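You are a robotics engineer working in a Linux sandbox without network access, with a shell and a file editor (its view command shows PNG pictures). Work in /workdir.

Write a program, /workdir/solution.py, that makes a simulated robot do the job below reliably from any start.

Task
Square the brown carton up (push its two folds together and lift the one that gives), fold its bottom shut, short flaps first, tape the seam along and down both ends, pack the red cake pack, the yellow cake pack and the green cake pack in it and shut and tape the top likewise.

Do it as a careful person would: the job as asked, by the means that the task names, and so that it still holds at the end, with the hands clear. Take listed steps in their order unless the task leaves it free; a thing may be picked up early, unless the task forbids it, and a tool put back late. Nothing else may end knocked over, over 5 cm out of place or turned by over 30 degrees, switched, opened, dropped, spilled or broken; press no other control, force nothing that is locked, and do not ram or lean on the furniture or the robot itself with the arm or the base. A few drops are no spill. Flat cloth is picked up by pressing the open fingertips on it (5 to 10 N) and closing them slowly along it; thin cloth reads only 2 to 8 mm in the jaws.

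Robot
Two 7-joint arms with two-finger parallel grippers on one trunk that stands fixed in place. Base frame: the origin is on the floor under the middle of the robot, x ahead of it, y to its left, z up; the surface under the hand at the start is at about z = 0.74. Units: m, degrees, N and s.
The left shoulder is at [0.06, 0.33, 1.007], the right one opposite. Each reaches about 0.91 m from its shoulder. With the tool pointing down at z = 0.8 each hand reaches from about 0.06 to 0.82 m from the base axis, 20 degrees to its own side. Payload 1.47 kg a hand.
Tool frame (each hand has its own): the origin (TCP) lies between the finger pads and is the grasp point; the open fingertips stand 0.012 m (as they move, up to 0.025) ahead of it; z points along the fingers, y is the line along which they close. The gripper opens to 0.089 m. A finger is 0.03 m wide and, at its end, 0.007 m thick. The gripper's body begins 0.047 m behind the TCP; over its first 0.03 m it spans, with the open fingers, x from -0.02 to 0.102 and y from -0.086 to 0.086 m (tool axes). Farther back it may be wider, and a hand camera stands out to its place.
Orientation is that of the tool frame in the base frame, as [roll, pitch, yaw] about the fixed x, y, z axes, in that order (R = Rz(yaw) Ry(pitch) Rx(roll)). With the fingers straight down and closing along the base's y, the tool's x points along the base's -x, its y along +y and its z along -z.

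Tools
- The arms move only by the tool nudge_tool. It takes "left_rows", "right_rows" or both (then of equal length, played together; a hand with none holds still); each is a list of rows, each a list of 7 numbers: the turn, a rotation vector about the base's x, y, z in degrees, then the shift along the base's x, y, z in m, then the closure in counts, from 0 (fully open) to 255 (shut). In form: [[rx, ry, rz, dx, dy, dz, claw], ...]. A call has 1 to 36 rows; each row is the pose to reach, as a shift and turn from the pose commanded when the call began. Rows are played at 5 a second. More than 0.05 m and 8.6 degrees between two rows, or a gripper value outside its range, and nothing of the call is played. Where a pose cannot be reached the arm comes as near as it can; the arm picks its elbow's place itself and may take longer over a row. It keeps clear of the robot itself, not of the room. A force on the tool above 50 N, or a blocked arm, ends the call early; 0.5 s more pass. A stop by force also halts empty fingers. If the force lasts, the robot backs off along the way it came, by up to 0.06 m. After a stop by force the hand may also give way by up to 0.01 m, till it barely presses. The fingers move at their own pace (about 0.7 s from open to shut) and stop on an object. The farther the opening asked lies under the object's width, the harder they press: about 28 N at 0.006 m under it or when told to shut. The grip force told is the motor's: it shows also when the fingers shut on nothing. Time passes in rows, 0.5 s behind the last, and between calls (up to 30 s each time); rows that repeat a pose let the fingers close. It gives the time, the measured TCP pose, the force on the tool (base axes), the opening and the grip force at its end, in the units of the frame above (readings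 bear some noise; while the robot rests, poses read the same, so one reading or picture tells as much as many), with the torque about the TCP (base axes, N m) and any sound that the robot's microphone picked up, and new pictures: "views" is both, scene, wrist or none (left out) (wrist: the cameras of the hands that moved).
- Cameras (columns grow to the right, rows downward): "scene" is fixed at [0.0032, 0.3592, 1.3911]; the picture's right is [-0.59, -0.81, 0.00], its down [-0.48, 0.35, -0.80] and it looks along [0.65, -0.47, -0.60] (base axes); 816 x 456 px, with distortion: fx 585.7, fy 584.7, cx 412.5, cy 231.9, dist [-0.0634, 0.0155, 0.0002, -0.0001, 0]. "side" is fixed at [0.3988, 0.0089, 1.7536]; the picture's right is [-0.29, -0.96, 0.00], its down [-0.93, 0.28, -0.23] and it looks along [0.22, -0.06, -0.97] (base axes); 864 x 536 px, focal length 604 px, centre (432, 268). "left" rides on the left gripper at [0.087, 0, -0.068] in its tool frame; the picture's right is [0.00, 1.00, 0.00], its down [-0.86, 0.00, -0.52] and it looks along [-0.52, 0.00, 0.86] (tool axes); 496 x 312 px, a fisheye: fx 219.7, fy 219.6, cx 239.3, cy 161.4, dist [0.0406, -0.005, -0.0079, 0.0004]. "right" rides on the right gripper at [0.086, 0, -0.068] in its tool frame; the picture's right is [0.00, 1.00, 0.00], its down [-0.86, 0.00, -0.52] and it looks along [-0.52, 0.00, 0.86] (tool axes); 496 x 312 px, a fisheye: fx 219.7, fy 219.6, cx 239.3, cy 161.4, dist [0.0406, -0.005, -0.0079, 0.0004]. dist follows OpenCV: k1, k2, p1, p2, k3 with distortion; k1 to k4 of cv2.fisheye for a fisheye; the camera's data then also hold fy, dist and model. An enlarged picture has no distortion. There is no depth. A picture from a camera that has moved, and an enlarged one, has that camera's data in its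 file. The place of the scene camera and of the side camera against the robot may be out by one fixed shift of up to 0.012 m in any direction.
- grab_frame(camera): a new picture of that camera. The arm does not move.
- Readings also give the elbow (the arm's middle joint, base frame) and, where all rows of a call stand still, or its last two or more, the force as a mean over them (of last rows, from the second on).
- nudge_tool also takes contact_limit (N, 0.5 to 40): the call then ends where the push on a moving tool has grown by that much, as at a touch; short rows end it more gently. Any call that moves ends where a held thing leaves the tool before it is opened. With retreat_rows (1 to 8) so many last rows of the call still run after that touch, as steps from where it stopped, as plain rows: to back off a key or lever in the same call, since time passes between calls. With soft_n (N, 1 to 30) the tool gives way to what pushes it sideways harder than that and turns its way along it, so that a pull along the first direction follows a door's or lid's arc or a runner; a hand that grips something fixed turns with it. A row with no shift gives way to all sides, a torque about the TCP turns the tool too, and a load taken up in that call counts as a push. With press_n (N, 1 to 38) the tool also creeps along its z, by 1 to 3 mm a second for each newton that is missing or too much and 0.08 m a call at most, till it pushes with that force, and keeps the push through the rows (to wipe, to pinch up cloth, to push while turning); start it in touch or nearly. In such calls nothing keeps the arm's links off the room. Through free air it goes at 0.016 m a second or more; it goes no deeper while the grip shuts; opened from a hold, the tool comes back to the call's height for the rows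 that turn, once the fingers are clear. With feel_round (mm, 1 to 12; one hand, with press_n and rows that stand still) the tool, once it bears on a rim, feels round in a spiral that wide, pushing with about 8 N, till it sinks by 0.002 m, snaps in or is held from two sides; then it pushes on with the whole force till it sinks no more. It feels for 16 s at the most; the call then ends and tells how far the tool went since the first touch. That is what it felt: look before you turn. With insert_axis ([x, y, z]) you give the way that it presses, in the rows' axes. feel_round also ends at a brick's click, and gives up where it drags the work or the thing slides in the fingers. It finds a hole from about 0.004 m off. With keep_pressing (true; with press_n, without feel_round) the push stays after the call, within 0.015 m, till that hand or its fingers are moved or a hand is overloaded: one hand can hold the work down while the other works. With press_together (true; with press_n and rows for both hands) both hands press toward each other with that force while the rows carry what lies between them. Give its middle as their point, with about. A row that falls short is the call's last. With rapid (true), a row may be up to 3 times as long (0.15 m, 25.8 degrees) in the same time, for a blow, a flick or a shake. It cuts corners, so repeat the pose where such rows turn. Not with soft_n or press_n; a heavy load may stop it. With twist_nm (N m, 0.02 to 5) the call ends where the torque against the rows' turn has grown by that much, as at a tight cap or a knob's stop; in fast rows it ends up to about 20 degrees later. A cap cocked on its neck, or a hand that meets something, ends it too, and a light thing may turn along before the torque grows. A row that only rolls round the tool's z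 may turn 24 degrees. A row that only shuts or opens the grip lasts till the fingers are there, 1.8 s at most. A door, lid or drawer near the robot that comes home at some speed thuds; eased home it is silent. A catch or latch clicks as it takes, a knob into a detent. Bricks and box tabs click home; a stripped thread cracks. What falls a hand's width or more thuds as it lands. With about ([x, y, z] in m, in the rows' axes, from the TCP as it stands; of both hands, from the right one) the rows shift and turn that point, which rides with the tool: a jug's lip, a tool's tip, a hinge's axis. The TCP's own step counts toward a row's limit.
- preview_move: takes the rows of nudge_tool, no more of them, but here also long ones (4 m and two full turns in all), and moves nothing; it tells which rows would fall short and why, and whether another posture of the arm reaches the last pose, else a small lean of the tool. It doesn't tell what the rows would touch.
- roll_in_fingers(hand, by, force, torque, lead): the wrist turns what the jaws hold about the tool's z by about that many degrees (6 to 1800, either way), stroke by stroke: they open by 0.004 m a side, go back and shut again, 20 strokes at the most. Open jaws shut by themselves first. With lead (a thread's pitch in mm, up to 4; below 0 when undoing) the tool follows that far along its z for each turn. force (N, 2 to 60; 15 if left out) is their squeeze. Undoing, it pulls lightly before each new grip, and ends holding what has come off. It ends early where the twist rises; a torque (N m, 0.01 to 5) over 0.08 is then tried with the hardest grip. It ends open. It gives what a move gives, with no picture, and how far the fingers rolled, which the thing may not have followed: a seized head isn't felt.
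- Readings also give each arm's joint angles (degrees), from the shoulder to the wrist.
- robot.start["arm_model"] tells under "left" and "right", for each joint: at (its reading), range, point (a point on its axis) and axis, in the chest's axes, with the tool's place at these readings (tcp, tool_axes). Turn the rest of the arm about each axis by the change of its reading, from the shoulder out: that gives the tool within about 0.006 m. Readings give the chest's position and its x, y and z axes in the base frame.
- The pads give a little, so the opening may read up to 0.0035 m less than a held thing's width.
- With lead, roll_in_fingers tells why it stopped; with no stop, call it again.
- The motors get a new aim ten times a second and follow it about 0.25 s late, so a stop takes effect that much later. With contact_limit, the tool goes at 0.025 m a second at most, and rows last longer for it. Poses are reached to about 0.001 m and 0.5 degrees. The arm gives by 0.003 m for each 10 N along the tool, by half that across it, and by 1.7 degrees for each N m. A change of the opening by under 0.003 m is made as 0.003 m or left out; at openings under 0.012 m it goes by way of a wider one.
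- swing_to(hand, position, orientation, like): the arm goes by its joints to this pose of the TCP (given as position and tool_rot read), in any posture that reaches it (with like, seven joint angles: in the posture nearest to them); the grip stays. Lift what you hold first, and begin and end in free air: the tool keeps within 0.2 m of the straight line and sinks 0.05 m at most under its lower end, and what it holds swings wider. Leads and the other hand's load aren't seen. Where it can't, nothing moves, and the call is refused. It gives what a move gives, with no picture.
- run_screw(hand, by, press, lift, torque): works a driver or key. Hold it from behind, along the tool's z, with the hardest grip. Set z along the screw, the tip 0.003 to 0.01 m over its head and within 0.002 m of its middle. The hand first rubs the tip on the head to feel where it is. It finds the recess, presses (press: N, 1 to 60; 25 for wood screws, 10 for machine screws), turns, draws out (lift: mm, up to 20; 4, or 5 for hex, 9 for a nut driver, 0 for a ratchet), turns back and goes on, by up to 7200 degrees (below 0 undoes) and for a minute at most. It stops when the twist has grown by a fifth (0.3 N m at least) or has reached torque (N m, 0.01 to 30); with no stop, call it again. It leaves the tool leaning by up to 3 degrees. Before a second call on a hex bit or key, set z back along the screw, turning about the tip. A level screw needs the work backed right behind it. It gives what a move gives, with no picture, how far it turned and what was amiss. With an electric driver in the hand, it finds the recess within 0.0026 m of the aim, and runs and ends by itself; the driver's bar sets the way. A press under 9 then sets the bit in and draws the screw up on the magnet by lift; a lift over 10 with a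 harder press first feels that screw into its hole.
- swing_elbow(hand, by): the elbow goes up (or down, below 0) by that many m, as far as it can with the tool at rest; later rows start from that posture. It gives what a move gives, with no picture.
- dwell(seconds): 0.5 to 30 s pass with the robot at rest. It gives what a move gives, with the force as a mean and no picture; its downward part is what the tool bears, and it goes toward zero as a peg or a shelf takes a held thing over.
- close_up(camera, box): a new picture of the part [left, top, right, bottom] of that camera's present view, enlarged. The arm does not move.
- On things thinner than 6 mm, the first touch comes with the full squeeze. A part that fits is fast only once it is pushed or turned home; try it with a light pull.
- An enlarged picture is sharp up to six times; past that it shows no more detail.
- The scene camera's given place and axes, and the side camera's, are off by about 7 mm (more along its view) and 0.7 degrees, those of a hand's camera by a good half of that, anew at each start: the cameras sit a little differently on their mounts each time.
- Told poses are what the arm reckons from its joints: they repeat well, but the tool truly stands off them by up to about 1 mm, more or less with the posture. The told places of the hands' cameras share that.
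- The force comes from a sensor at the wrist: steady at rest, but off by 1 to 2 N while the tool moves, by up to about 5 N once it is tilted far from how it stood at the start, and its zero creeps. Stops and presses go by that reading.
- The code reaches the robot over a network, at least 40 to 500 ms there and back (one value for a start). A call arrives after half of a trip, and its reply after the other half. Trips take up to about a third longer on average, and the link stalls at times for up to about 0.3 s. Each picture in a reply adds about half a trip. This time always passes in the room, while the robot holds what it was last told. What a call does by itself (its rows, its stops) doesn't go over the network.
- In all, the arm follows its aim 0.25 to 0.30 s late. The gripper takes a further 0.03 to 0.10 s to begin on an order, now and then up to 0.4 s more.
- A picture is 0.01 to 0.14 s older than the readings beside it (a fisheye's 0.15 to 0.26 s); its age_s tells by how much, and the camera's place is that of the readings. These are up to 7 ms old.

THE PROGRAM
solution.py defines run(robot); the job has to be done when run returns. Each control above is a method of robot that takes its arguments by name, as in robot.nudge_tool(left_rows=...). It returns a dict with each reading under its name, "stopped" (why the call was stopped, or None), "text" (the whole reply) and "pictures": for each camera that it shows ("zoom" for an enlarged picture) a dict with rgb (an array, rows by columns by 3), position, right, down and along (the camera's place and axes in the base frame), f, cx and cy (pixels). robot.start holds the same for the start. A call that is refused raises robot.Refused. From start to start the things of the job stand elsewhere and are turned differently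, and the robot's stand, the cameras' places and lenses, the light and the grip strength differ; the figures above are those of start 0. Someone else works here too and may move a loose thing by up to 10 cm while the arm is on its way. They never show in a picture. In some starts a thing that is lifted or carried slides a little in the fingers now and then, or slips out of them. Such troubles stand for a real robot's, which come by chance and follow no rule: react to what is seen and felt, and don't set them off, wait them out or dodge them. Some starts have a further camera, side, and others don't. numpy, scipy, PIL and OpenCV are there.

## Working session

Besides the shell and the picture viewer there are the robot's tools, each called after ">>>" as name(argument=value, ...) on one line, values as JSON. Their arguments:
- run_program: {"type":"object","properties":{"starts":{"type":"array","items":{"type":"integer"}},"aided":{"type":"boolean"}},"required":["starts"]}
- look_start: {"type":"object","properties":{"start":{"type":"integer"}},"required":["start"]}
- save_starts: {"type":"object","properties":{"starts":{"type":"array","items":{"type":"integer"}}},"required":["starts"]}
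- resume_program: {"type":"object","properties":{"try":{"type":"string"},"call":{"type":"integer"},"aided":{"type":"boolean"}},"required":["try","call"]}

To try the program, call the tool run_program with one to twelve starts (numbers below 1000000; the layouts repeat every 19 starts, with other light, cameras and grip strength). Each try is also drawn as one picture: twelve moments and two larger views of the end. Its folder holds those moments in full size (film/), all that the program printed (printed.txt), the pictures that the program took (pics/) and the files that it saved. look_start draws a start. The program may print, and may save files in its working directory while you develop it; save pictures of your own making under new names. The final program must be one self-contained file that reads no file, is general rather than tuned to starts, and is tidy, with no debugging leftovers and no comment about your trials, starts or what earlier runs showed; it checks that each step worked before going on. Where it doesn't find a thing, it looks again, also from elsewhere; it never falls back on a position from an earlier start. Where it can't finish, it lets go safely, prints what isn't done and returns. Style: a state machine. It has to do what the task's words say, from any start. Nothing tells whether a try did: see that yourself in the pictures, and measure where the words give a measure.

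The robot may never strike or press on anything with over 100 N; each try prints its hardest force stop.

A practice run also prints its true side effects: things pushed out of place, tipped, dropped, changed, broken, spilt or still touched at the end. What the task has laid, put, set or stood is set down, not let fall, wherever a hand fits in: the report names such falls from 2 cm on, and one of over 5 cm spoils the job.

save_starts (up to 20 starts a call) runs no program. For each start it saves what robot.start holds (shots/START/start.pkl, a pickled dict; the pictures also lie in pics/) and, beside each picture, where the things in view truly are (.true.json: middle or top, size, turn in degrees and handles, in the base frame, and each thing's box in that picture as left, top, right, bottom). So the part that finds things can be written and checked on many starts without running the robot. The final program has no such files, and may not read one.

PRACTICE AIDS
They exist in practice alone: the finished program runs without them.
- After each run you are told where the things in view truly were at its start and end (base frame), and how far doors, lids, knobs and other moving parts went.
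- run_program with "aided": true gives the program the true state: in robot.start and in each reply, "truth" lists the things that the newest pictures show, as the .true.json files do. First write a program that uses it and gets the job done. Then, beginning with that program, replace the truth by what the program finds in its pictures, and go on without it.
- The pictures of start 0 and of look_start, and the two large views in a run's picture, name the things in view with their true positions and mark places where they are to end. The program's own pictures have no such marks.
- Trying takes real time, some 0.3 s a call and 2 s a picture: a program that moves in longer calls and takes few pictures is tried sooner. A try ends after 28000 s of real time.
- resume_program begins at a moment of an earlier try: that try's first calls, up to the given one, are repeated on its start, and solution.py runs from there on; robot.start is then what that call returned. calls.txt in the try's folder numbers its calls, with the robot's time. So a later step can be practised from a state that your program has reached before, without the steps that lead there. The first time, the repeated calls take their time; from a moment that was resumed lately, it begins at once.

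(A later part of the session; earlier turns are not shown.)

```bash
cd /workdir && sed -n 1,450p dev/f_job.py
```

```text
# ---------------------------------------------------------------------------------------------- the job

def flap_pose(carton, flap, angle, R, claw, face=1, aside=0.0):
    """The pose with the fingertips on a flap's outer face (1) or inner face (-1), when it is folded in by that angle."""
    hinge, inward = carton.hinge(flap)
    up, normal = Z * cos(angle) + inward * sin(angle), face * (Z * sin(angle) - inward * cos(angle))
    return tips_on(hinge + aside * carton.level_axes()[0] + 0.062 * up + normal * BOARD / 2, normal, R, claw)


def footprints(places, length, width):
    """Points all over a rectangle (from and to, along its own x and y), for each place x, y, yaw of it."""
    u, v = (a.ravel() for a in np.meshgrid(np.linspace(*length, 7), np.linspace(*width, 5)))
    x, y, yaw = np.asarray(places, float).T[..., None]
    return np.stack([x + u * cos(yaw) - v * sin(yaw), y + u * sin(yaw) + v * cos(yaw), TABLE + 0.01 + 0 * (x + u)], -1)


class Seam:
    """The way of the gun's roller: up the right wall of a shut carton, along its top and down its left wall.

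    A station on it is how far ahead of the top's middle the roller is, how high over it, and the gun's rake."""
    WALL, TAIL = LENGTH / 2 + BOARD + Gun.ROLLER_RADIUS, 0.052

    def __init__(self, carton, gun, first_rake):
        self.gun, self.ahead = gun, -carton.level_axes()[0]
        self.top = carton.middle() + (LONG_HINGE + BOARD / 2) * Z
        self.up = [(-self.WALL, z, first_rake) for z in (-self.TAIL, -0.005)]
        self.over = [(s, Gun.ROLLER_RADIUS, np.interp(s, [-0.104, 0.104], [first_rake, 43]))
                     for s in (-0.104, -0.07, -0.035, 0.01, 0.06, 0.104)]
        self.down = [(self.WALL, z, 43) for z in (-0.009, -self.TAIL)]

    def point(self, s, z):
        return self.top + s * self.ahead + z * Z

    def pose(self, station, ahead=0.0, up=0.0):
        """The pose of the hand that has the roller at a station, or that far off it."""
        s, z, rake = station
        axes = np.column_stack([-self.ahead * cos(rake) - Z * sin(rake), Z * cos(rake) - self.ahead * sin(rake),
                                np.cross(Z, self.ahead)])
        return self.gun.hand_for(axes, self.point(s + ahead, z + up) - axes @ Gun.ROLLER)

    def give(self, station, inward):
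        """How far the roller yields to one newton, most of it by twisting the wrist."""
        lever = np.cross(self.point(*station[:2]) - self.pose(station).p, inward)
        return 0.0003 + 0.03 * lever @ lever

    def route(self):
        return [self.pose(self.up[0], -0.045, 0.08), self.pose(self.up[0], -0.02), *map(self.pose, self.up + self.over + self.down),
                self.pose(self.down[1], 0.03, 0.04), self.pose(self.down[1], 0.05, 0.1)]


class Job:
    """The state machine. Each state does one step, checks it, and names the next state."""
    TRIES, VISITS = 4, 25
    SLAB = box([0.5, 0, TABLE / 2], EYE, [1.6, 2.4, TABLE])
    NOWHERE = (-3, 0, -90)

    def __init__(self, robot):
        self.hands = Hands(robot)
        self.cameras = {h: Camera() for h in HANDS}
        self.carton = Carton(False, False, *self.NOWHERE, 2, give=(0, 0))
        self.packs = [Pack(colour, *self.NOWHERE) for colour in PACKS]
        self.gun, self.leaflet, self.table = Gun(*self.NOWHERE), Leaflet(*self.NOWHERE), None
        self.held = None  # what a hand carries
        self.slipped = None  # what has left the jaws and has yet to be seen to
        self.home = None  # the pose from which the last thing was taken
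        self.former = []  # the carton as it was before a turn that may have failed
        self.packed = {}  # for each colour in the carton, how far to the right of the middle that pack lies
        self.ends_taped, self.roller_force, self.count = 0, 6.5, collections.Counter()

    def run(self, state='survey'):
        visits, troubles = collections.Counter(), collections.Counter()
        while state != 'done':
            visits[state] += 1
            if visits[state] > self.VISITS or max(troubles.values(), default=0) >= self.TRIES:
                return self.give_up()
            try:
                state = getattr(self, state)()
            except (Trouble, self.hands.robot.Refused) as trouble:
                print(f'{state}: {trouble}')
                troubles[state, self.ends_taped, len(self.packed)] += 1
                self.hands.effort = 1 + max(troubles.values()) // 2
                state = 'survey' if state == 'survey' else 'recover'
        print('The carton is packed, and taped at both ends.')

    # ------------------------------------------------------------------------------------------ after a trouble

    def withdraw(self):
        """Lift both hands clear. Jaws that have closed on what they are not to carry let go of it first."""
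        hands, ways = self.hands, {}
        clear = corners(self.carton.bulk())[:, 2].max() + 0.05
        if self.held and not self.gripping():
            self.slipped = self.held.thing
            self.held.tool = hands.pose(self.held.hand)
            self.slipped.numbers = np.array([*self.held.pose()[1][:2], bearing(self.held.pose()[0][:, 0])])
            self.unload()
        for hand in HANDS:
            if hands.squeezes(hand) and not len(hands.load[hand]):
                hands.grip(hand, claw_for(hands.width(hand) + 0.02))
            balls, aim = hands.balls(hand), hands.aim[hand]
            rise = clear - (balls[:, 2] - balls[:, 3]).min()
            if rise > 0:
                ways[hand] = [shifted(aim, z * Z - 0.015 * aim.R[:, 2]) for z in (0, rise)]
        if ways:
            hands.move(0.06, **ways)

    def recover(self):
        """Draw back, put down what is held, and find what has slipped; a gun that has slipped goes back to its place."""
        self.withdraw()
        if self.slipped is self.gun and not self.held:
            home = self.home
            self.grasp_gun()
            self.home = home
        elif self.slipped and not self.held:
            self.look(self.carton, tilts=(0, 8))
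            self.look(self.slipped, any_shape=True)
            self.note_pack(self.slipped)
        if self.held:
            self.put_back()
        self.slipped = None
        return 'take_stock'

    def take_stock(self):
        """See what shape the carton is in, and go on from there."""
        self.look(self.carton, any_shape=True)
        carton, self.former = self.carton, []
        angle, short, long = carton.numbers[3], carton.numbers[4:6].min(), carton.numbers[6:].min()
        if not carton.standing:
            if angle < 10:
                self.carton = Carton(False, False, *carton.numbers[:3], 2, give=(0, 0))
                return 'make_room'
            return 'turn_over' if carton.is_shut() else 'square' if angle < 60 else 'true_up'
        x, y, yaw = self.work_spot()
        if np.hypot(*(carton.numbers[:2] - [x, y])) > 0.035 or abs(carton.numbers[2] - yaw) > 9:
            self.carry(Carton(True, carton.other_end_shut, x, y, yaw, angle, carton.numbers[4:]), 0)
            return 'take_stock'
        if carton.other_end_shut and len(self.packed) < len(self.packs):
            return 'spread_flaps'
        return 'check_tape' if carton.is_shut() else 'fold_short' if short < 45 else 'fold_long' if long < 25 else 'take_gun'

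    def give_up(self):
        """Let go safely, and tell what is not done."""
        for step in (self.withdraw, self.put_back, self.withdraw):
            try:
                if self.held or step == self.withdraw:
                    step()
            except (Trouble, self.hands.robot.Refused) as trouble:
                print(f'letting go: {trouble}')
        steps = {'squaring the carton up': self.carton.numbers[3] > 80, 'shutting and taping its bottom': self.ends_taped,
                 **{f'packing the {pack.name}': pack.colour in self.packed for pack in self.packs},
                 'shutting and taping its top': self.ends_taped == 2,
                 'putting down what is held': not self.held, 'seeing to what has slipped': not self.slipped}
        print('Not done:', ', '.join(step for step, done in steps.items() if not done))

    # ------------------------------------------------------------------------------------------ looking

    def loose(self):
        return [thing for thing in (self.carton, *self.packs, self.gun) if not (self.held and self.held.thing is thing)]

    def others(self, *but):
        """The boxes of all that stands on the table."""
        return [b for thing in (*self.loose(), self.leaflet) if thing not in but for b in thing.bulk()]

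    def room(self, *but):
        """The boxes for the arms to keep clear of."""
        return [self.SLAB, *self.others(*but, *self.contents())]

    def park(self, hand):
        """Move an arm out of the other's way."""
        side = Y if hand == 'left' else -Y
        way = self.hands.plan(hand, itertools.product((0.35, 0.45), (0.36, 0.45), range(0, 360, 45)), lambda x, y, facing: [
            Pose(x * X + y * side + (TABLE + 0.28) * Z, frame(-Z, heading(facing)), 0)], self.room(),
            beside=[self.hands.balls(OTHER[hand])])
        self.hands.travel(hand, way, self.room())

    def approach(self, **ways):
        """Bring the hands to where their ways begin, one after the other. An arm that is in the way steps aside."""
        def gap(hand):
            swept = ways[hand].balls[:1] if OTHER[hand] in ways else ways[hand].balls
            return ball_gap(np.vstack(swept), self.hands.balls(OTHER[hand])).min()

        order = sorted(ways, key=gap, reverse=True)
        if gap(order[0]) < 0.02:
            self.park(OTHER[order[0]])
        for hand in order:
            self.hands.travel(hand, ways[hand], self.room())

    def watch(self, away=0.38, tilts=(10, 20), **sights):
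        """Bring hands' cameras to look at points, each from one of some bearings, counted from ahead round its own side."""
        def plans(hand, target, bearings):
            def make(round_by, tilt):
                out = heading(round_by if hand == 'left' else -round_by)
                R = frame(lean(out, tilt), out)
                return [Pose(target - R @ [0.087 - away * sin(19), 0, away * cos(19) - 0.068], R, 0)]

            ways = self.hands.plans(hand, itertools.product(bearings, tilts), make, self.room())
            require(ways, f'the {hand} hand cannot get to look there')
            return ways

        ways = {hand: plans(hand, *sight) for hand, sight in sights.items()}
        self.approach(**(self.hands.pair(ways['left'], ways['right']) if len(ways) == 2 else {h: w[0] for h, w in ways.items()}))

    def views(self, *hands):
        self.hands.wait(0.5)
        balls = np.vstack([self.hands.balls(h) for h in HANDS])
        return [View(self.hands.call('grab_frame', camera=h)['pictures'][h], self.cameras[h], balls) for h in hands]

    def sight(self, views, thing, reach=0.15, shapes=()):
        """The thing as these views show it best, in its own shape or one of the others."""
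        return max((locate(shape, views, self.others(thing), self.table, reach) for shape in (thing, *shapes)), key=Thing.merit)

    def look(self, thing, hands=HANDS, bearings=(90, 120, 150), tilts=(10, 20), any_shape=False):
        """Find where a thing is now, if need be from other sides, and note if another is plainly somewhere else."""
        for round_by, away, reach in ((bearings, 0.38, 0.15), ((40, 60, 175), 0.44, 9.0), ((100, 135), 0.52, 9.0)):
            self.watch(away, tilts, **{hand: (thing.middle(), round_by) for hand in hands})
            views = self.views(*hands)
            for other in self.loose():
                if other is not thing and getattr(other, 'colour', None) not in self.packed:
                    sighting = self.sight(views, other)
                    if sighting.found() and sighting.quality > 0.7 and sighting.apart_from(other):
                        other.become(sighting)
            shapes = thing.shapes() + self.former * (thing is self.carton) if any_shape else ()
            sighting = self.sight(views, thing, reach, shapes)
            if sighting.found():
                thing.become(sighting)
                return views
        raise Trouble(f'the {thing.name} is not to be seen')

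    def confirm(self, thing, *hands):
        """Make sure that a thing is still where it was when the hands set out."""
        sighting = self.sight(self.views(*hands), thing)
        if sighting.found() and sighting.apart_from(thing):
            thing.become(sighting)
            raise Trouble(f'the {thing.name} has moved')
        require(sighting.seen < 25 or sighting.quality > 0.35, f'the {thing.name} is not where it was')

    def survey(self):
        """Look over the table from all sides, find the things, and learn how the cameras sit on the hands."""
        views, further = self.views(*HANDS), 0.08 * self.count['surveys']
        self.count['surveys'] += 1
        for bearings, left, right in (((80, 100), 0.12, -0.3), ((10, 30), 0.05, -0.35), ((-80, -100), 0.2, -0.5)):
            x = 0.55 + further * (bearings[0] != 10)
            self.watch(0.45, (0, 8), left=(np.array([x, left, TABLE]), bearings), right=(np.array([x, right, TABLE]), bearings))
            views += self.views(*HANDS)
        self.table = self.hands.table = Plan(views).table()
        for thing in (*self.loose(), self.leaflet):
            thing.become(self.sight(views, thing, 9.0))
        adjust(self.loose(), views, self.leaflet.bulk(), (8, 5, 3, 3), list(self.cameras.values()))
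        adjust([self.leaflet], views, self.others(self.leaflet))
        require(all(thing.found() for thing in self.loose()), 'not all things are found')
        return 'make_room'

    # ------------------------------------------------------------------------------------------ holding

    def gripping(self):
        hands, held = self.hands, self.held
        return hands.squeezes(held.hand) and abs(hands.width(held.hand) - held.thing.grip_width) < 0.005

    def unload(self):
        self.hands.load[self.held.hand], self.held = (), None

    def pick_up(self, held, way, claw):
        """Go down round a thing along a way of three poses, close the jaws on it, and lift it."""
        hands, hand, thing = self.hands, held.hand, held.thing
        self.approach(**{hand: way})
        self.confirm(thing, hand)
        hands.move(0.08, **{hand: way.poses[1:2]})
        require(not hands.move(0.03, touch=6, **{hand: way.poses[2:]}), f'the fingers do not go down round the {thing.name}')
        hands.grip(hand, claw)
        require(abs(hands.width(hand) - thing.grip_width) < 0.005, f'the {thing.name} is not between the jaws')
        self.held, self.home, hands.load[hand] = held, thing.pose(), held.balls()
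        hands.move(0.06, **{hand: [shifted(hands.aim[hand], z * Z) for z in (0.02, 0.1)]})
        require(self.gripping(), f'the {thing.name} has left the jaws')

    def feel(self):
        """See how the held thing sits in the jaws."""
        hands, held = self.hands, self.held
        require(self.gripping(), f'the {held.thing.name} has left the jaws')
        hands.load[held.hand] = ()
        views = self.views(held.hand)
        held.tool, was = hands.pose(held.hand), held.numbers
        adjust([held], views, [], (16, 10, 5, 3, 3))
        if not held.found():
            held.numbers = was
        hands.load[held.hand] = held.balls()

    def put_back(self):
        """Set the held thing down where it was taken from."""
        hands, held, (axes, origin) = self.hands, self.held, self.home
        hand, thing, claw = held.hand, held.thing, hands.aim[held.hand].claw
        self.approach(**{hand: hands.plan(hand, [()], lambda: [held.hand_for(axes, origin, claw, z) for z in (0.1, 0.06)],
                                          self.room(), seeds=80)})
        self.feel()
        hands.move(0.06, **{hand: [held.hand_for(axes, origin, claw, 0.015)]})
        require(hands.shift(hand, -0.027 * Z, 0.02, touch=3), f'the table is not felt under the {thing.name}')
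        self.unload()
        thing.numbers = np.array([*origin[:2], bearing(axes[:, 0])])
        hands.grip(hand, claw_for(thing.grip_width + 0.025))
        hands.shift(hand, 0.1 * Z)

    # ------------------------------------------------------------------------------------------ making room

    def reach(self, hand, points):
        return np.linalg.norm((points - self.hands.arms[hand].shoulder)[..., :2], axis=-1)

    def work_spot(self, pack_weight=10):
        """Where the carton is to stand: near to both shoulders, turned so that the gun can run along its seam."""
        places = np.array(list(itertools.product(np.arange(0.4, 0.72, 0.01), np.arange(-0.32, 0, 0.01), (-65, -72))))
        base, around = (footprints(places, length, width) for length, width in (((-0.11, 0.11), (-0.085, 0.085)),
                                                                               ((-0.15, 0.15), (-0.13, 0.13))))
        cost = (np.hypot(places[:, 0] - 0.46, 0.8 * (places[:, 1] + 0.12)) + 0.001 * np.abs(places[:, 2] + 72)
                + 20 * shortfall(inside(base, self.table).min(1), -0.005)
                + 5 * shortfall(distance(around, self.others(self.carton, *self.packs)).min(1), 0.05)
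                + pack_weight * shortfall(distance(around, [p.bulk()[0] for p in self.packs if p.colour not in self.packed]).min(1), 0.015))
        return places[cost.argmin()]

    def drag(self, hand, thing, point, goal, force, claw):
        """Set the fingertips on a point of a thing and slide it to a new x, y and yaw."""
        hands, origin = self.hands, thing.pose()[1] * [1, 1, 0]

        def make(facing, tilt):
            R, poses = frame(lean(heading(facing), tilt), heading(facing)), []
            for f, z in ((0, 0.07), (0, 0.006), (0.33, 0), (0.67, 0), (1, 0), (1, 0.07)):
                spin = turn(Z, f * (goal[2] - thing.numbers[2]))
                at = origin + f * ([*goal[:2], 0] - origin) + spin @ (point - origin)
                poses.append(tips_on(at + z * Z, Z, spin @ R, claw))
            return poses

        way = hands.plan(hand, itertools.product(range(0, 360, 30), (0, -15, 15, -30, 30, -45, 45)), make, self.room(thing))
        self.approach(**{hand: way})
        self.confirm(thing, hand)
        hands.move(0.08, **{hand: way.poses[1:2]})
        down = (hands.press(hand, -Z, force, hands.force(hand)) - 0.006) * -Z
        hands.move(0.07, **{hand: [shifted(pose, down) for pose in way.poses[2:5]]})
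        hands.move(0.1, **{hand: way.poses[5:]})
        thing.numbers = np.array([*goal, *thing.numbers[3:]])

    def slide_pack(self, pack, amiss):
        """Slide a pack to the nearest free place at which nothing is amiss with the points of its footprint."""
        shifts = np.array(list(itertools.product(np.arange(-0.26, 0.2, 0.01), np.arange(-0.15, 0.26, 0.01), [0])))
        half, others = pack.size[:2] / 2, self.others(pack)
        bodies = [footprints(pack.numbers + f * shifts, (-half[0], half[0]), (-half[1], half[1])) for f in (0.2, 0.4, 0.6, 0.8, 1)]
        gaps = np.array([distance(body, others).min(1) for body in bodies])
        cost = (np.linalg.norm(shifts, axis=1) + 6 * amiss(bodies[-1]) + 5 * shortfall(gaps.min(0), 0.008)
                + 3 * shortfall(gaps[-1], 0.03) + 20 * shortfall(inside(bodies[-1], self.table).min(1), 0.02))
        top = pack.middle() + Z * pack.size[2] / 2
        hand = 'left' if self.reach('left', top) < self.reach('right', top) + 0.12 else 'right'
        self.count['slides'] += 1
        self.drag(hand, pack, top, pack.numbers + shifts[cost.argmin()], 3.5, 200)
        self.look(pack, [hand])

    def make_room(self):
        """Clear the packs off the spot where the carton is to stand."""
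        x, y, yaw = self.work_spot(pack_weight=1)
        zone = [box([x, y, TABLE], turn(Z, yaw), [0.30, 0.26, 0.1])]
        in_way = [pack for pack in self.packs if distance(corners(pack.bulk()), zone).min() < 0.005]
        if not in_way or self.count['slides'] >= 3:
            return 'bring_carton'
        self.slide_pack(in_way[0], lambda body: shortfall(distance(body, zone).min(1), 0.03))
        return 'make_room'

    def bring_carton(self):
        """Slide the flat carton to where both hands can get at its folds."""
        carton, spot = self.carton, self.work_spot()
        now = carton.numbers[:3]
        places = np.array([now, *itertools.product(np.arange(0.38, 0.68, 0.015), np.arange(-0.26, 0.05, 0.015), range(-110, -64, 5))])
        sheet, folds = footprints(places, (-0.105, 0.265), (-0.127, 0.127)), footprints(places, (-0.15, 0.32), (-0.04, 0.04))
        halfway = footprints((places + now) / 2, (-0.105, 0.265), (-0.127, 0.127))
        others = self.others(carton)
        cost = (0.3 * np.linalg.norm(places[:, :2] - spot[:2], axis=1) + 0.001 * np.abs(places[:, 2] + 85)
                + 5 * shortfall(inside(folds, self.table).min(1), 0.01) + 3 * shortfall(inside(sheet, self.table).min(1), -0.03)
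                + 3 * shortfall(0.58 - self.reach('left', folds[:, 14]), 0) + 3 * shortfall(0.58 - self.reach('right', folds[:, 20]), 0)
                + 3 * shortfall(distance(sheet, others).min(1), 0.015) + 3 * shortfall(distance(folds, others).min(1), 0.015)
                + 2 * shortfall(distance(halfway, others).min(1), 0.004))
        if cost[0] < cost.min() + 0.04 or self.count['drags'] >= 3:
            return 'square'
        self.count['drags'] += 1
        self.drag('right', carton, carton.middle() * [1, 1, 0] + (TABLE + 0.012) * Z, places[cost.argmin()], 6, 0)
        self.look(carton)
        return 'bring_carton'

    # ------------------------------------------------------------------------------------------ squaring up

    def lying_point(self, x, z):
        """A point over the middle line of the lying carton's lower wall."""
        return np.array([*self.carton.numbers[:2], TABLE + z]) + x * self.carton.level_axes()[0]

    def sheared(self, angle):
        return Carton(False, False, *self.carton.numbers[:3], angle).boxes()

    def top_wall_pose(self, R, angle, height, x=-0.03):
        """The pose with the fingertips this high over the upper wall, when the side walls stand at that angle."""
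        return tips_on(self.lying_point(x + WIDTH * cos(angle), 2 * BOARD + WIDTH * sin(angle) + height), Z, R, 140)

    def shear(self, R, begin, end, seconds, x=-0.03):
        """With the left fingertips on the upper wall, draw it over till the side walls stand at an angle, and back."""
        hands = self.hands
        along = self.carton.level_axes()[0]
        height = hands.aim['left'].p[2] - self.top_wall_pose(R, begin, 0).p[2]

        def arc(first, last):
            return [shifted(self.top_wall_pose(R, a, 0, x), height * (along * cos(a) + Z * sin(a)))
                    for a in np.linspace(first, last, 10)]

        hands.move(0.08, left=arc(begin, end))
        hands.wait(seconds)
        hands.move(0.08, left=arc(end, 95 if end > 90 else 85))
        hands.shift('left', 0.05 * Z, 0.05)

    def square(self):
        """Push the two folds together and lift the one that gives, then draw the walls over so that they stay up."""
        hands, (along, _) = self.hands, self.carton.level_axes()
        flat = self.carton.numbers[3] < 10
        begin = 0 if flat else self.carton.numbers[3]
        angles = np.linspace(max(begin, 15), 90, 16)

        def at_fold(hand, angle, inward=None, height=0.0):
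            inward = np.interp(angle, [10, 20, 30, 45, 60], [1, 0.8, 0.55, 0.25, 0.15]) if inward is None else inward
            if hand == 'left':
                R = frame(lean(-along, np.interp(angle, [55, 90], [7, 22])), -along)
                return edge_at(self.lying_point(-LENGTH / 2 + 0.013 * inward, np.interp(angle, [55, 90], [0.002, 0.024]) + height), R, -1, 140)
            R = frame(lean(along, np.interp(angle, [10, 45, 90], [12, 20, 25])), -along)
            return edge_at(self.lying_point(LENGTH / 2 + WIDTH * cos(angle) - 0.01 * inward, 0.002 + WIDTH * sin(angle) + height), R, 1, 140)

        on_top = frame(lean(-along, 33), -along)
        over = [shifted(at_fold('left', 90), -0.03 * along + 0.02 * Z), shifted(self.top_wall_pose(on_top, 93, 0.03), -0.13 * along),
                self.top_wall_pose(on_top, 93, 0.03), self.top_wall_pose(on_top, 93, 0.005)]
        ways = {}
        for hand, then in (('left', over + [self.top_wall_pose(on_top, 135, 0)]), ('right', [])):
            poses = [at_fold(hand, begin, -0.7, 0.09), at_fold(hand, begin, -0.7, 0.01), *(at_fold(hand, a) for a in angles[::5]), *then]
            ways[hand] = hands.plan(hand, [()], lambda: poses, self.room(self.carton), seeds=80)
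        self.approach(**ways)
        self.confirm(self.carton, *HANDS)
        hands.move(0.1, **{h: ways[h].poses[1:2] for h in HANDS})
        zero = hands.force('right')
        if flat:
            for hand in HANDS:
                require(hands.shift(hand, -0.02 * Z, 0.01, touch=3), 'the table is not felt beside the fold')
            left, right = (shifted(hands.aim[h], z * Z) for h, z in zip(HANDS, (0.0003, 0.003)))
            hands.move(0.02, left=[shifted(left, s * along) for s in (0, 0.009, 0.015, 0.024)],
                       right=[shifted(right, z * Z - s * along) for s, z in ((0, 0), (0.007, 0), (0.011, 0), (0.018, 0.02))])
            require(hands.push('right', -along, zero) > 2, 'the folds are not felt between the hands')
        else:
            hands.move(0.03, left=[at_fold('left', begin, -0.7)], right=[at_fold('right', begin, -0.7, -0.004)])
        hands.move(0.08, **{h: [at_fold(h, a) for a in angles[:5]] for h in HANDS})
        require(1 < hands.push('right', -along, zero) < 18, 'the fold does not give')
        hands.move(0.08, **{h: [at_fold(h, a) for a in angles[5:]] for h in HANDS})
        hands.move(0.12, left=over)
        hands.press('left', -Z, 4, hands.force('left'))
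```

```bash
cd /workdir && sed -n 450,900p dev/f_job.py
```

```text
        hands.press('left', -Z, 4, hands.force('left'))
        hands.move(0.1, right=[shifted(hands.aim['right'], s * along + z * Z) for s, z in ((0.005, 0.005), (0.01, 0.01), (0.11, 0.09))])
        self.shear(on_top, 93, 133, 4)
        self.carton = Carton(False, False, *self.carton.numbers[:3], 82, give=(20, 2))
        return 'true_up'

    def true_up(self):
        """Draw the walls over, one way or the other, till they rest at right angles."""
        hands, carton = self.hands, self.carton
        self.look(carton)
        angle, (along, _) = carton.numbers[3], carton.level_axes()
        if abs(angle - 90) < 2.5 + 0.7 * self.count['shears']:
            return 'turn_over'
        self.count['shears'] += 1
        end, x = (135, -0.03) if angle < 90 else (62, 0.03)

        def make(facing, tilt):
            out = turn(Z, facing) @ -along
            R = frame(lean(out, tilt), out)
            return [self.top_wall_pose(R, a, z, x) for a, z in ((angle, 0.05), (angle, 0.005), (90, 0), (end, 0))]

        way = hands.plan('left', itertools.product((0, -25, 25, 50), (20, 33, 45)), make, self.room(carton),
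                         [self.sheared(a) for a in (angle, angle, 90, end)])
        self.approach(left=way)
        self.confirm(carton, 'left')
        hands.move(0.08, left=way.poses[1:2])
        hands.press('left', -Z, 4, hands.force('left'))
        self.shear(way.poses[0].R, angle, end, min(3 * self.count['shears'] ** 2, 30) if end > 90 else 1, x)
        carton.numbers[3] = 90
        return 'true_up'

    # ------------------------------------------------------------------------------------------ turning over

    def carry(self, after, tip):
        """Take the carton between both hands by its end walls, tip its top away by that angle, and set it down."""
        hands, carton = self.hands, self.carton
        along, boxes, begin, end = carton.level_axes()[0], carton.boxes(), carton.middle(), after.middle()
        high, lift = (TABLE + 0.175, 0.02) if tip else (begin[2] + 0.006, 0.004)

        def stage(f, z):
            spin = turn(Z, f * (after.numbers[2] - carton.numbers[2])) @ turn(along, -tip * f)
            return np.array([*(begin + f * (end - begin))[:2], z]), spin

        stages = [(stage(0, begin[2]), gap) for gap in (0.045, 0.012, -0.005)]
        stages += [(stage(f, np.interp(f, [0, 0.3, 0.7, 1], [begin[2] + lift, high, high, end[2] + lift + 0.005])), -0.005)
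                   for f in (0, 0.1, 0.2, 0.3, 0.5, 0.7, 0.8, 0.9, 1)]
        stages += [(stage(1, end[2] + z), gap) for z, gap in ((0.008, -0.005), (-0.001, -0.005), (-0.001, 0.012), (0.01, 0.045))]
        near = [placed(boxes, spin, at - spin @ begin) for (at, spin), _ in stages]
        ways = {}
        for hand, out in zip(HANDS, (-along, along)):
            def make(raised, begun, side):
                up = turn(along, begun) @ Z
                R = frame(-out * cos(raised) - up * sin(raised), side * up)
                grip = edge_at(out * (LENGTH / 2 + BOARD) + 0.008 * up, R, side, 85)
                return [Pose(at + spin @ (grip.p + gap * out), spin @ R, 85) for (at, spin), gap in stages]

            options = itertools.product((25, 35, 45, 55, 63), (15, 30, 45, 60, 70, 80) if tip else (-20, 0, 20), (-1, 1))
            ways[hand] = hands.plan(hand, options, make, self.room(carton), near)
        self.approach(**ways)
        self.confirm(carton, *HANDS)

        def both(speed, part):
            hands.move(speed, **{h: ways[h].poses[part] for h in HANDS})

        def squeeze(along):
            return hands.push('left', along, zeros['left']) + hands.push('right', -along, zeros['right'])

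        both(0.1, slice(1, 2))
        zeros = {h: hands.force(h) for h in HANDS}
        both(0.03, slice(2, 3))
        require(squeeze(along) > 5, 'the carton is not felt between the hands')
        self.carton, self.former = after, [carton]
        both(0.09, slice(3, -3))
        require(squeeze(after.level_axes()[0]) > 5, 'the carton has left the hands')
        self.former = []
        both(0.02, slice(-3, -2))
        both(0.03, slice(-2, -1))
        both(0.1, slice(-1, None))

    def turn_over(self):
        """A quarter turn: first to stand bottom up, then to lie on its side again, and at last to stand upright."""
        carton, (x, y, yaw) = self.carton, self.work_spot()
        if carton.standing:
            self.carry(Carton(False, False, x, y, yaw - 15, carton.numbers[3], (90,) * 4, give=(2, 2)), 90)
            self.look(self.carton)
            return 'turn_over'
        self.carry(Carton(True, carton.is_shut(), x, y, yaw, 180 - carton.numbers[3]), 90)
        return 'spread_flaps' if carton.is_shut() else 'fold_short'

    # ------------------------------------------------------------------------------------------ flaps

    def expect(self, flaps, give):
        """Note the angles at which the flaps should be now, and by how much they may be off."""
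        self.carton = Carton(True, self.carton.other_end_shut, *self.carton.numbers[:4], flaps, (2, give))

    def fold_short(self):
        """Push both short flaps in at once, well past level, so that they stay low."""
        hands, carton = self.hands, self.carton
        self.look(carton)
        along, across = carton.level_axes()
        headroom = carton.hinge(LEFT)[0][2] - max([TABLE, *(corners(p.boxes())[:, 2].max() for p in self.contents())])
        first = min(carton.numbers[4:6].min(), 0) - 18
        deepest = 90 + np.degrees(np.arcsin(min((headroom - 0.008) / FLAP, sin(34))))
        angles = (first, 0, 30, 60, 90, deepest)

        def path(hand, angles, early, late, nearer, facing):
            flap, out = (LEFT, -along) if hand == 'left' else (RIGHT, along)
            return [flap_pose(carton, flap, a, frame(lean(out, np.interp(a, [60, 130], [early, late]), -across, nearer),
                                                     turn(Z, facing) @ out), 225) for a in angles]

        ways = hands.pair(*(hands.plans(hand, itertools.product((20, 35), (10, 20, 30), (0, 15, 30), (0, -40, 40, -80, 80)),
                                        lambda *option: path(hand, angles, *option), self.room(carton),
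                                        [carton.folded(a + 8) for a in angles]) for hand in HANDS))
        paths = {h: path(h, np.linspace(first, deepest, 15), *ways[h].option) for h in HANDS}
        self.approach(**ways)
        self.confirm(carton, *HANDS)
        zeros = {h: hands.force(h) for h in HANDS}
        hands.move(0.08, **paths)
        hands.wait(6)
        felt = [np.linalg.norm(hands.force(h) - zeros[h]) for h in HANDS]
        hands.move(0.1, **{h: [*paths[h][-2:5:-1], shifted(paths[h][6], 0.07 * Z)] for h in HANDS})
        self.expect((65, 65, *carton.numbers[6:]), (8, 8, 4, 4))
        require(min(felt) > 1.2, 'a short flap was not felt')
        return 'fold_long'

    def fold_long(self):
        """The right hand holds the short flaps down while the left folds the near flap; then it folds the far one."""
        hands, carton = self.hands, self.carton
        self.look(carton)
        (along, across), room = carton.level_axes(), self.room(carton)
        hinges = (carton.hinge(LEFT)[0] + carton.hinge(RIGHT)[0]) / 2

        def crosswise(z, toward):
            return frame(z, np.cross(along, z) * np.sign(np.cross(along, z) @ toward))

        def hold(right, far, side, offset):
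            R = crosswise(lean(along, right, across, far), side * across)
            p = hinges + offset * across + Z * (0.004 - 0.05 * sin(right)) - R[:, 2] * fingertip(0)
            return [Pose(p - back * R[:, 2], R, 0) for back in (0.11, 0.05, -0.008)]

        swung = [carton.folded(115, a)[8 + NEAR] for a in (30, 60, 90)]
        holders = hands.plans('right', itertools.product((0, 8), (-8, 0, 8, 16), (-1, 1), (0.025, 0.035, 0.045)), hold, room,
                              [carton.folded(115)] * 2 + [[*carton.folded(115), *swung]])
        begin = carton.numbers[4 + NEAR]
        by_edge = not carton.other_end_shut
        angles = np.linspace(begin if by_edge else begin - 15, 90, 11)

        def fold_near(nearer, left, aside):
            R, (hinge, inward) = crosswise(lean(-across, nearer, -along, left), -across), carton.hinge(NEAR)
            poses = [flap_pose(carton, NEAR, a, R, 255, aside=aside) for a in angles]
            if by_edge:
                for k, a in enumerate(angles):
                    edge = hinge + aside * along + (Z * cos(a) + inward * sin(a)) * (FLAP - np.interp(a, [25, 45], [0.004, 0.002]))
                    poses[k] = shifted(poses[k], np.interp(a, [40, 65], [1, 0]) * (edge - R[:, 2] * fingertip(255) - poses[k].p))
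            return [shifted(poses[0], 0.03 * Z), *poses]

        folders = hands.plans('left', itertools.product((20, 30, 40), (0, 10, 20, 30, 40), (0, -0.02)), fold_near, room,
                              [carton.folded(100, max(a, begin) + 3) for a in (begin, *angles)])
        folder, holder = hands.pair(folders, holders).values()
        far_angles = np.linspace(carton.numbers[4 + FAR] - 15, 90, 9)

        def fold_far(farther, right, facing):
            R = frame(lean(across, farther, along, right), turn(Z, facing) @ across)
            return [flap_pose(carton, FAR, a, R, 225, aside=folder.option[2]) for a in far_angles]

        closer = hands.plan('right', itertools.product((0, 10, 20), (0, 15, 30), (0, -45, -90, -135, 45)), fold_far, room,
                            [carton.folded(90, 90, max(a, far_angles[0] + 15) + 5) for a in far_angles], [folder.balls[-1]] * 9)
        self.approach(left=folder, right=holder)
        self.confirm(carton, *HANDS)
        zeros = {h: hands.force(h) for h in HANDS}
        hands.move(0.08, right=holder.poses[1:])
        require(hands.push('right', -Z, zeros['right']) > 1.2, 'the short flaps are not felt under the right hand')
        hands.move(0.05, left=folder.poses[1:])
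        hands.move(0.1, right=holder.poses[1::-1])
        hands.press('left', -Z, 9, zeros['left'])
        hands.travel('right', closer, [*room, *carton.folded(90, 90)])
        zeros['right'] = hands.force('right')
        hands.move(0.06, right=closer.poses[1:])
        hands.press('right', -Z, 7, zeros['right'])
        hands.wait(10)
        hands.move(0.1, **{h: [shifted(hands.aim[h], z * Z + c * s * across) for z, c in ((0.04, 0.015), (0.08, 0.05), (0.12, 0.06))]
                           for h, s in zip(HANDS, (-1, 1))})
        self.expect((87, 87, 50, 50), (2, 2, 15, 15))
        return 'take_gun'

    # ------------------------------------------------------------------------------------------ taping

    def grasp_gun(self):
        """Take the gun by its handle, with the palm behind it."""
        gun, held = self.gun, Held(self.gun, 'right', [-0.075, -0.0175, 0.03], 48)
        self.look(gun, ['right'], (60, 90, 120, 150))
        way = self.hands.plan('right', [()], lambda: [held.hand_for(*gun.pose(), 60, z) for z in (0.1, 0.055, 0)],
                              self.room(gun), seeds=80)
        self.pick_up(held, way, 255)

    def take_gun(self):
        self.look(self.carton)
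        require(self.carton.numbers[6:].min() > 25, 'a long flap stands up again')
        self.grasp_gun()
        return 'tape'

    def lay(self, seam, stations, inward, zero):
        """Roll the tape on from the first of these stations to the last; again and harder if it is not heard to unroll."""
        hands = self.hands
        while True:
            hands.heard = ''
            hands.press('right', inward, self.roller_force, zero, seam.give(stations[0], inward))
            for last, station in zip(stations, stations[1:]):
                give = seam.give(station, inward)
                depth = (hands.aim['right'].p - seam.pose(last).p) @ inward + self.roller_force * (give - seam.give(last, inward))
                hands.move(0.035, right=[shifted(seam.pose(station), depth * inward)])
                hands.press('right', inward, self.roller_force, zero, give)
            if 'rip' in hands.heard or self.roller_force > 8:
                return
            self.roller_force += 1
            hands.move(0.05, right=[shifted(seam.pose(station), -0.004 * inward) for station in stations[::-1]])

    def tape(self):
        """One strip: up the right wall, along the seam and down the left wall, while the left hand holds the flaps."""
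        hands, carton = self.hands, self.carton
        across, room, shut = carton.level_axes()[1], self.room(carton), carton.folded(90, 90, 90)
        self.feel()
        ways = [w._replace(score=w.score + 0.03 * w.option[0]) for w in hands.plans(
            'right', [(112,), (100,), (88,)], lambda rake: Seam(carton, self.held, rake).route(), room, seeds=80)]
        require(ways, 'the gun has no clear way along the seam')
        way = max(ways, key=lambda w: w.score)
        seam = Seam(carton, self.held, *way.option)
        ahead = seam.ahead

        def pin(s, toward, tilt, facing):
            out = turn(Z, toward) @ ahead
            R = frame(lean(out, tilt), turn(Z, facing) @ out)
            return [tips_on(seam.point(s, z) + (0.05 + z / 3) * across, Z, R, 225) for z in (0.04, 0.004, 0)]

        def straddle(s, tilt, side):
            R = frame(lean(ahead, tilt), side * ahead)
            return [tips_on(seam.point(s, z), Z, R, claw) for z, claw in ((0.1, 0), (0.05, 20), (0.02, 95), (0, 95))]

        second = hands.plan('left', itertools.product((-0.03, 0, 0.03, 0.06), (-40, -55, -70, -90), (25, 38, 50), (0, 180)),
                            pin, room, [shut] * 3, [np.vstack(way.balls[6:])] * 3)
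        first = hands.plan('left', itertools.product((0.06, 0.075), (25, 35, 45), (-1, 1)), straddle, room,
                           [carton.folded(90, a, a) for a in (50, 50, 75, 90)], [np.vstack(way.balls[:7])] * 4, second.postures[0])
        self.approach(left=first, right=way)
        self.confirm(carton, 'left')
        self.feel()
        zero = hands.force('left')
        hands.move(0.06, left=first.poses[1:])
        hands.press('left', -Z, 20, zero)

        hands.move(0.08, right=[*seam.route()[:2], seam.pose(seam.up[0], -0.004)])
        self.lay(seam, seam.up, ahead, hands.force('right'))
        hands.move(0.04, right=[seam.pose(seam.up[1], -0.002), seam.pose(seam.up[1], 0, 0.017), seam.pose(seam.over[0], -0.007, 0.004),
                                seam.pose(seam.over[0], 0, 0.004)])
        zero = hands.force('right')
        self.lay(seam, seam.over[:3], -Z, zero)
        hands.shift('left', 0.05 * Z + 0.02 * ahead, 0.06)
        hands.travel('left', second, [*room, *shut])
        hands.move(0.06, left=second.poses[1:2])
        hands.press('left', -Z, 20, hands.force('left'))
        self.lay(seam, seam.over[2:], -Z, zero)
        hands.move(0.04, right=[seam.pose(seam.over[-1], 0.012, 0.002), seam.pose(seam.down[0], 0.003, 0.016), seam.pose(seam.down[0], 0.004)])
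        self.lay(seam, seam.down, -ahead, hands.force('right'))
        hands.heard = ''
        hands.move(0.05, right=[seam.pose(seam.down[1], 0.005), *seam.route()[-2:]])
        for extra in (0.13, 0.16):
            if 'snap' not in hands.heard:
                hands.move(0.05, right=[seam.pose(seam.down[1], 0.05, extra)])
        hands.move(0.08, left=second.poses[:1])
        self.expect((90,) * 4, (1, 1, 8, 8))
        return 'return_gun'

    def return_gun(self):
        self.park('left')
        self.put_back()
        return 'check_tape'

    def check_tape(self):
        """The flaps have to lie flat, with tape all along the seam and down both end walls; else another strip follows."""
        carton, along = self.carton, self.carton.level_axes()[0]
        self.watch(tilts=(20, 30), left=(carton.middle(), bearing(-along) + np.array([-15, 0, 15])),
                   right=(carton.middle(), -bearing(along) + np.array([0, 20, 40])))
        views = self.views(*HANDS)
        sighting = self.sight(views, carton)
        require(sighting.found() and sighting.is_shut(), 'the carton is not seen shut')
        carton.become(sighting)
        (along, across), top = carton.level_axes(), carton.middle() + (LONG_HINGE + BOARD / 2) * Z
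        seam = top + np.linspace(-0.096, 0.096, 12)[:, None] * along
        taped = [*np.any([view.shows_tape(seam, across) for view in views], axis=0)]
        for view, out in zip(views, (-along, along)):
            taped += [*view.shows_tape(top + (LENGTH / 2 + BOARD) * out - np.array([[0.016], [0.028], [0.04]]) * Z, across)]
        print('taped', np.array(taped, int))
        self.count['strips', self.ends_taped] += 1
        if not all(taped) and self.count['strips', self.ends_taped] < 3:
            self.roller_force = min(self.roller_force + 1, 8.5)
            return 'take_gun'
        if not all(taped):
            print('Not done: the tape is not seen to stick all along its way')
        self.ends_taped = 1 + carton.other_end_shut
        return 'done' if carton.other_end_shut else 'turn_over'

    # ------------------------------------------------------------------------------------------ packing

    def spread_flaps(self):
        """Bend both long flaps outward, so that the hand and its camera fit in between them."""
        hands, carton = self.hands, self.carton
        self.look(carton)
        if carton.numbers[6:].max() < -15 or self.count['spreads'] >= 3:
            return 'check_packs'
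        self.count['spreads'] += 1
        along, across = carton.level_axes()

        def plans(hand, flap, out, side):
            begin = carton.numbers[4 + flap]
            angles = np.linspace(begin + 12, -45 - 8 * self.count['spreads'], 7)

            def make(early, late, sideways, facing):
                poses = [flap_pose(carton, flap, a, frame(lean(out, np.interp(a, [-55, 10], [late, early]), side, sideways),
                                                          turn(Z, facing) @ out), 255, -1, 0.012 * side @ along) for a in angles]
                return [shifted(poses[0], 0.06 * Z), *poses]

            return hands.plans(hand, itertools.product((-8, 0), (0, 15), (15, 25, 35), (0, -45, 45, -90, 90)), make,
                               self.room(carton), [carton.folded(0, min(a, begin), min(a, begin)) for a in (begin, *angles)])

        ways = hands.pair(plans('left', NEAR, -across, -along), plans('right', FAR, across, along))
        self.approach(**ways)
        self.confirm(carton, *HANDS)
        hands.move(0.06, **{h: ways[h].poses[1:] for h in HANDS})
        hands.wait(2)
        hands.move(0.06, **{h: ways[h].poses[-2::-1] for h in HANDS})
        self.expect((*carton.numbers[4:6], -24, -24), (4, 4, 12, 12))
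        return 'spread_flaps'

    def contents(self):
        return [pack for pack in self.packs if pack.colour in self.packed]

    def note_pack(self, pack):
        """Note whether a pack lies in the carton, and where."""
        along, across = (axis @ (pack.middle() - self.carton.middle()) for axis in self.carton.level_axes())
        self.packed.pop(pack.colour, None)
        if abs(along) < LENGTH / 2 and abs(across) < WIDTH / 2:
            self.packed[pack.colour] = along
        pack.floor = 2 * BOARD * (pack.colour in self.packed)

    def in_the_way(self):
        """The packs in the carton that leave too little room in its middle, each with the end (-1, 1) that it belongs at."""
        packs = sorted(self.contents(), key=lambda pack: self.packed[pack.colour])
        ends = (-1, 1) if len(packs) == 2 else [np.sign(s) for s in self.packed.values()]
        return [(pack, end) for pack, end in zip(packs, ends) if end * self.packed[pack.colour] - pack.size[1] / 2 < 0.0435]

    def check_packs(self):
        """See how the packs lie in the carton."""
        carton = self.carton
        views = self.look(carton, tilts=(0, 8))
        for pack in self.contents():
            place = carton.middle() + self.packed[pack.colour] * carton.level_axes()[0]
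            pack.numbers = np.array([*place[:2], carton.numbers[2] + 90])
        for pack in self.contents():
            sighting = self.sight(views, pack)
            if sighting.found():
                pack.become(sighting)
            elif not pack.looks_right(views):
                self.look(pack, any_shape=True)
            self.note_pack(pack)
        if len(self.packed) == len(self.packs):
            return 'fold_short'
        return 'push_pack' if self.in_the_way() and self.count['pushes', len(self.packed)] < 3 else 'pack'

    def push_pack(self):
        """One hand pushes a pack to its end of the carton with shut fingers, while the other backs that wall."""
        hands, carton, (pack, end) = self.hands, self.carton, self.in_the_way()[0]
        self.count['pushes', len(self.packed)] += 1
        (along, across), here, room = carton.level_axes(), self.packed[pack.colour], self.room(carton)
        out, (pusher, backer) = end * along, HANDS[::int(end)]
        askew = abs(wrap(pack.numbers[2] - carton.numbers[2] + 90, 180))
        behind = min([pack.size[1] / 2 + 0.021 + 0.0003 * askew,
                      *(abs(s - here) / 2 for s in self.packed.values() if s != here)])
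        stroke = LENGTH / 2 - pack.size[1] - 0.002 + behind - end * here

        def push(side, pitch):
            R = frame(lean(-side * across, pitch), side * across)
            tips = pack.middle() + 0.004 * Z - behind * out - R[:, 2] * fingertip(255)
            return [Pose(tips + s * out + z * Z, R, 255) for s, z in ((0, 0.19), (0, 0.035), (0, 0), (stroke, 0))]

        def back(raised, side, aside):
            R = frame(-out * cos(raised) - Z * sin(raised), side * Z)
            wall = carton.middle() + (LENGTH / 2 + BOARD) * out + aside * across
            return [edge_at(wall + gap * out + z * Z, R, side, 85) for gap, z in ((0.045, 0.03), (0.002, 0))]

        ways = {pusher: hands.plans(pusher, itertools.product((-1, 1), (5, 11, 17, 24)), push, room, [carton.boxes()] * 4),
                backer: hands.plans(backer, itertools.product((25, 35, 45, 55), (-1, 1), (0, -0.02, 0.02)), back, room,
                                    [carton.boxes()] * 2)}
        ways = hands.pair(ways['left'], ways['right'])
        self.approach(**ways)
        self.confirm(carton, *HANDS)
        hands.move(0.08, **{h: ways[h].poses[1:2] for h in HANDS})
        above, _, beside, pushed = ways[pusher].poses
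        require(not hands.move(0.03, touch=5, **{pusher: [beside]}), f'the fingers do not go down beside the {pack.name}')
        hands.move(0.03, touch=5, **{pusher: [pushed]})
        hands.move(0.08, **{pusher: [shifted(hands.aim[pusher], z * Z - 0.025 * out) for z in (0, 0.19)],
                            backer: ways[backer].poses[:1]})
        self.packed[pack.colour] = end * (LENGTH - pack.size[1]) / 2
        return 'check_packs'

    def pack(self):
        """Put the next pack into the carton, crosswise and near to its middle."""
        hands, carton = self.hands, self.carton
        pack = next(pack for pack in self.packs if pack.colour not in self.packed)
        self.look(pack, ['left'], (60, 90, 120, 150))
        places = list(self.packed.values())
        s = np.mean(places) if len(places) == 2 else -0.018 if sum(places) > 0 else 0.018
        floor = carton.middle() + s * carton.level_axes()[0] - (SHORT_HINGE - BOARD / 2) * Z
        wide, opened, closed = (claw_for(pack.size[1] + gap) for gap in (0.024, 0.01, -0.004))

        def grasp(pitch, offset):
            return Held(pack, 'left', [offset, 0, pack.size[2] - 0.003], pitch)

        def way_in(held, side, claw):
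            return [held.hand_for(turn(Z, carton.numbers[2] + side * 90), floor, claw, z) for z in (0.2, 0.13, 0.07, 0.012, 0)]

        place = hands.plan('left', itertools.product((-1, 1), (12, 18, 24), (0, -0.012, 0.012)),
                           lambda side, *how: way_in(grasp(*how), side, opened),
                           self.room(carton, pack), [carton.boxes()] * 5)
        side, held = place.option[0], grasp(*place.option[1:])
        picks = hands.plans('left', [(0,), (180,)], lambda spin: [
            held.hand_for(turn(Z, pack.numbers[2] + spin), pack.pose()[1], wide, z) for z in (0.09, 0.04, 0)],
            self.room(pack), seeds=60)
        if not picks:
            self.slide_pack(pack, lambda body: shortfall(0.58 - self.reach('left', body.mean(1)), 0)
                            + shortfall(distance(body, self.others(pack)).min(1), 0.06))
            return 'pack'
        pack.numbers[2] += picks[0].option[0]
        self.pick_up(held, picks[0], closed)
        self.approach(left=place._replace(poses=way_in(held, side, closed)))
        self.confirm(carton, *HANDS)
        self.feel()
        above, *_, down = way_in(held, side, closed)
        hands.move(0.06, left=[above])
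        touched = hands.move(0.03, touch=3.5, left=[shifted(down, -0.012 * Z)])
        require(touched and hands.aim['left'].p[2] < down.p[2] + 0.012, f'the {pack.name} does not come to rest on the floor')
        self.unload()
        self.packed[pack.colour], pack.floor = s, 2 * BOARD
        pack.numbers = np.array([*floor[:2], carton.numbers[2] + 90])
        hands.grip('left', opened)
        hands.move(0.08, left=[above._replace(claw=opened)])
        return 'check_packs'


def run(robot):
    Job(robot).run()
```

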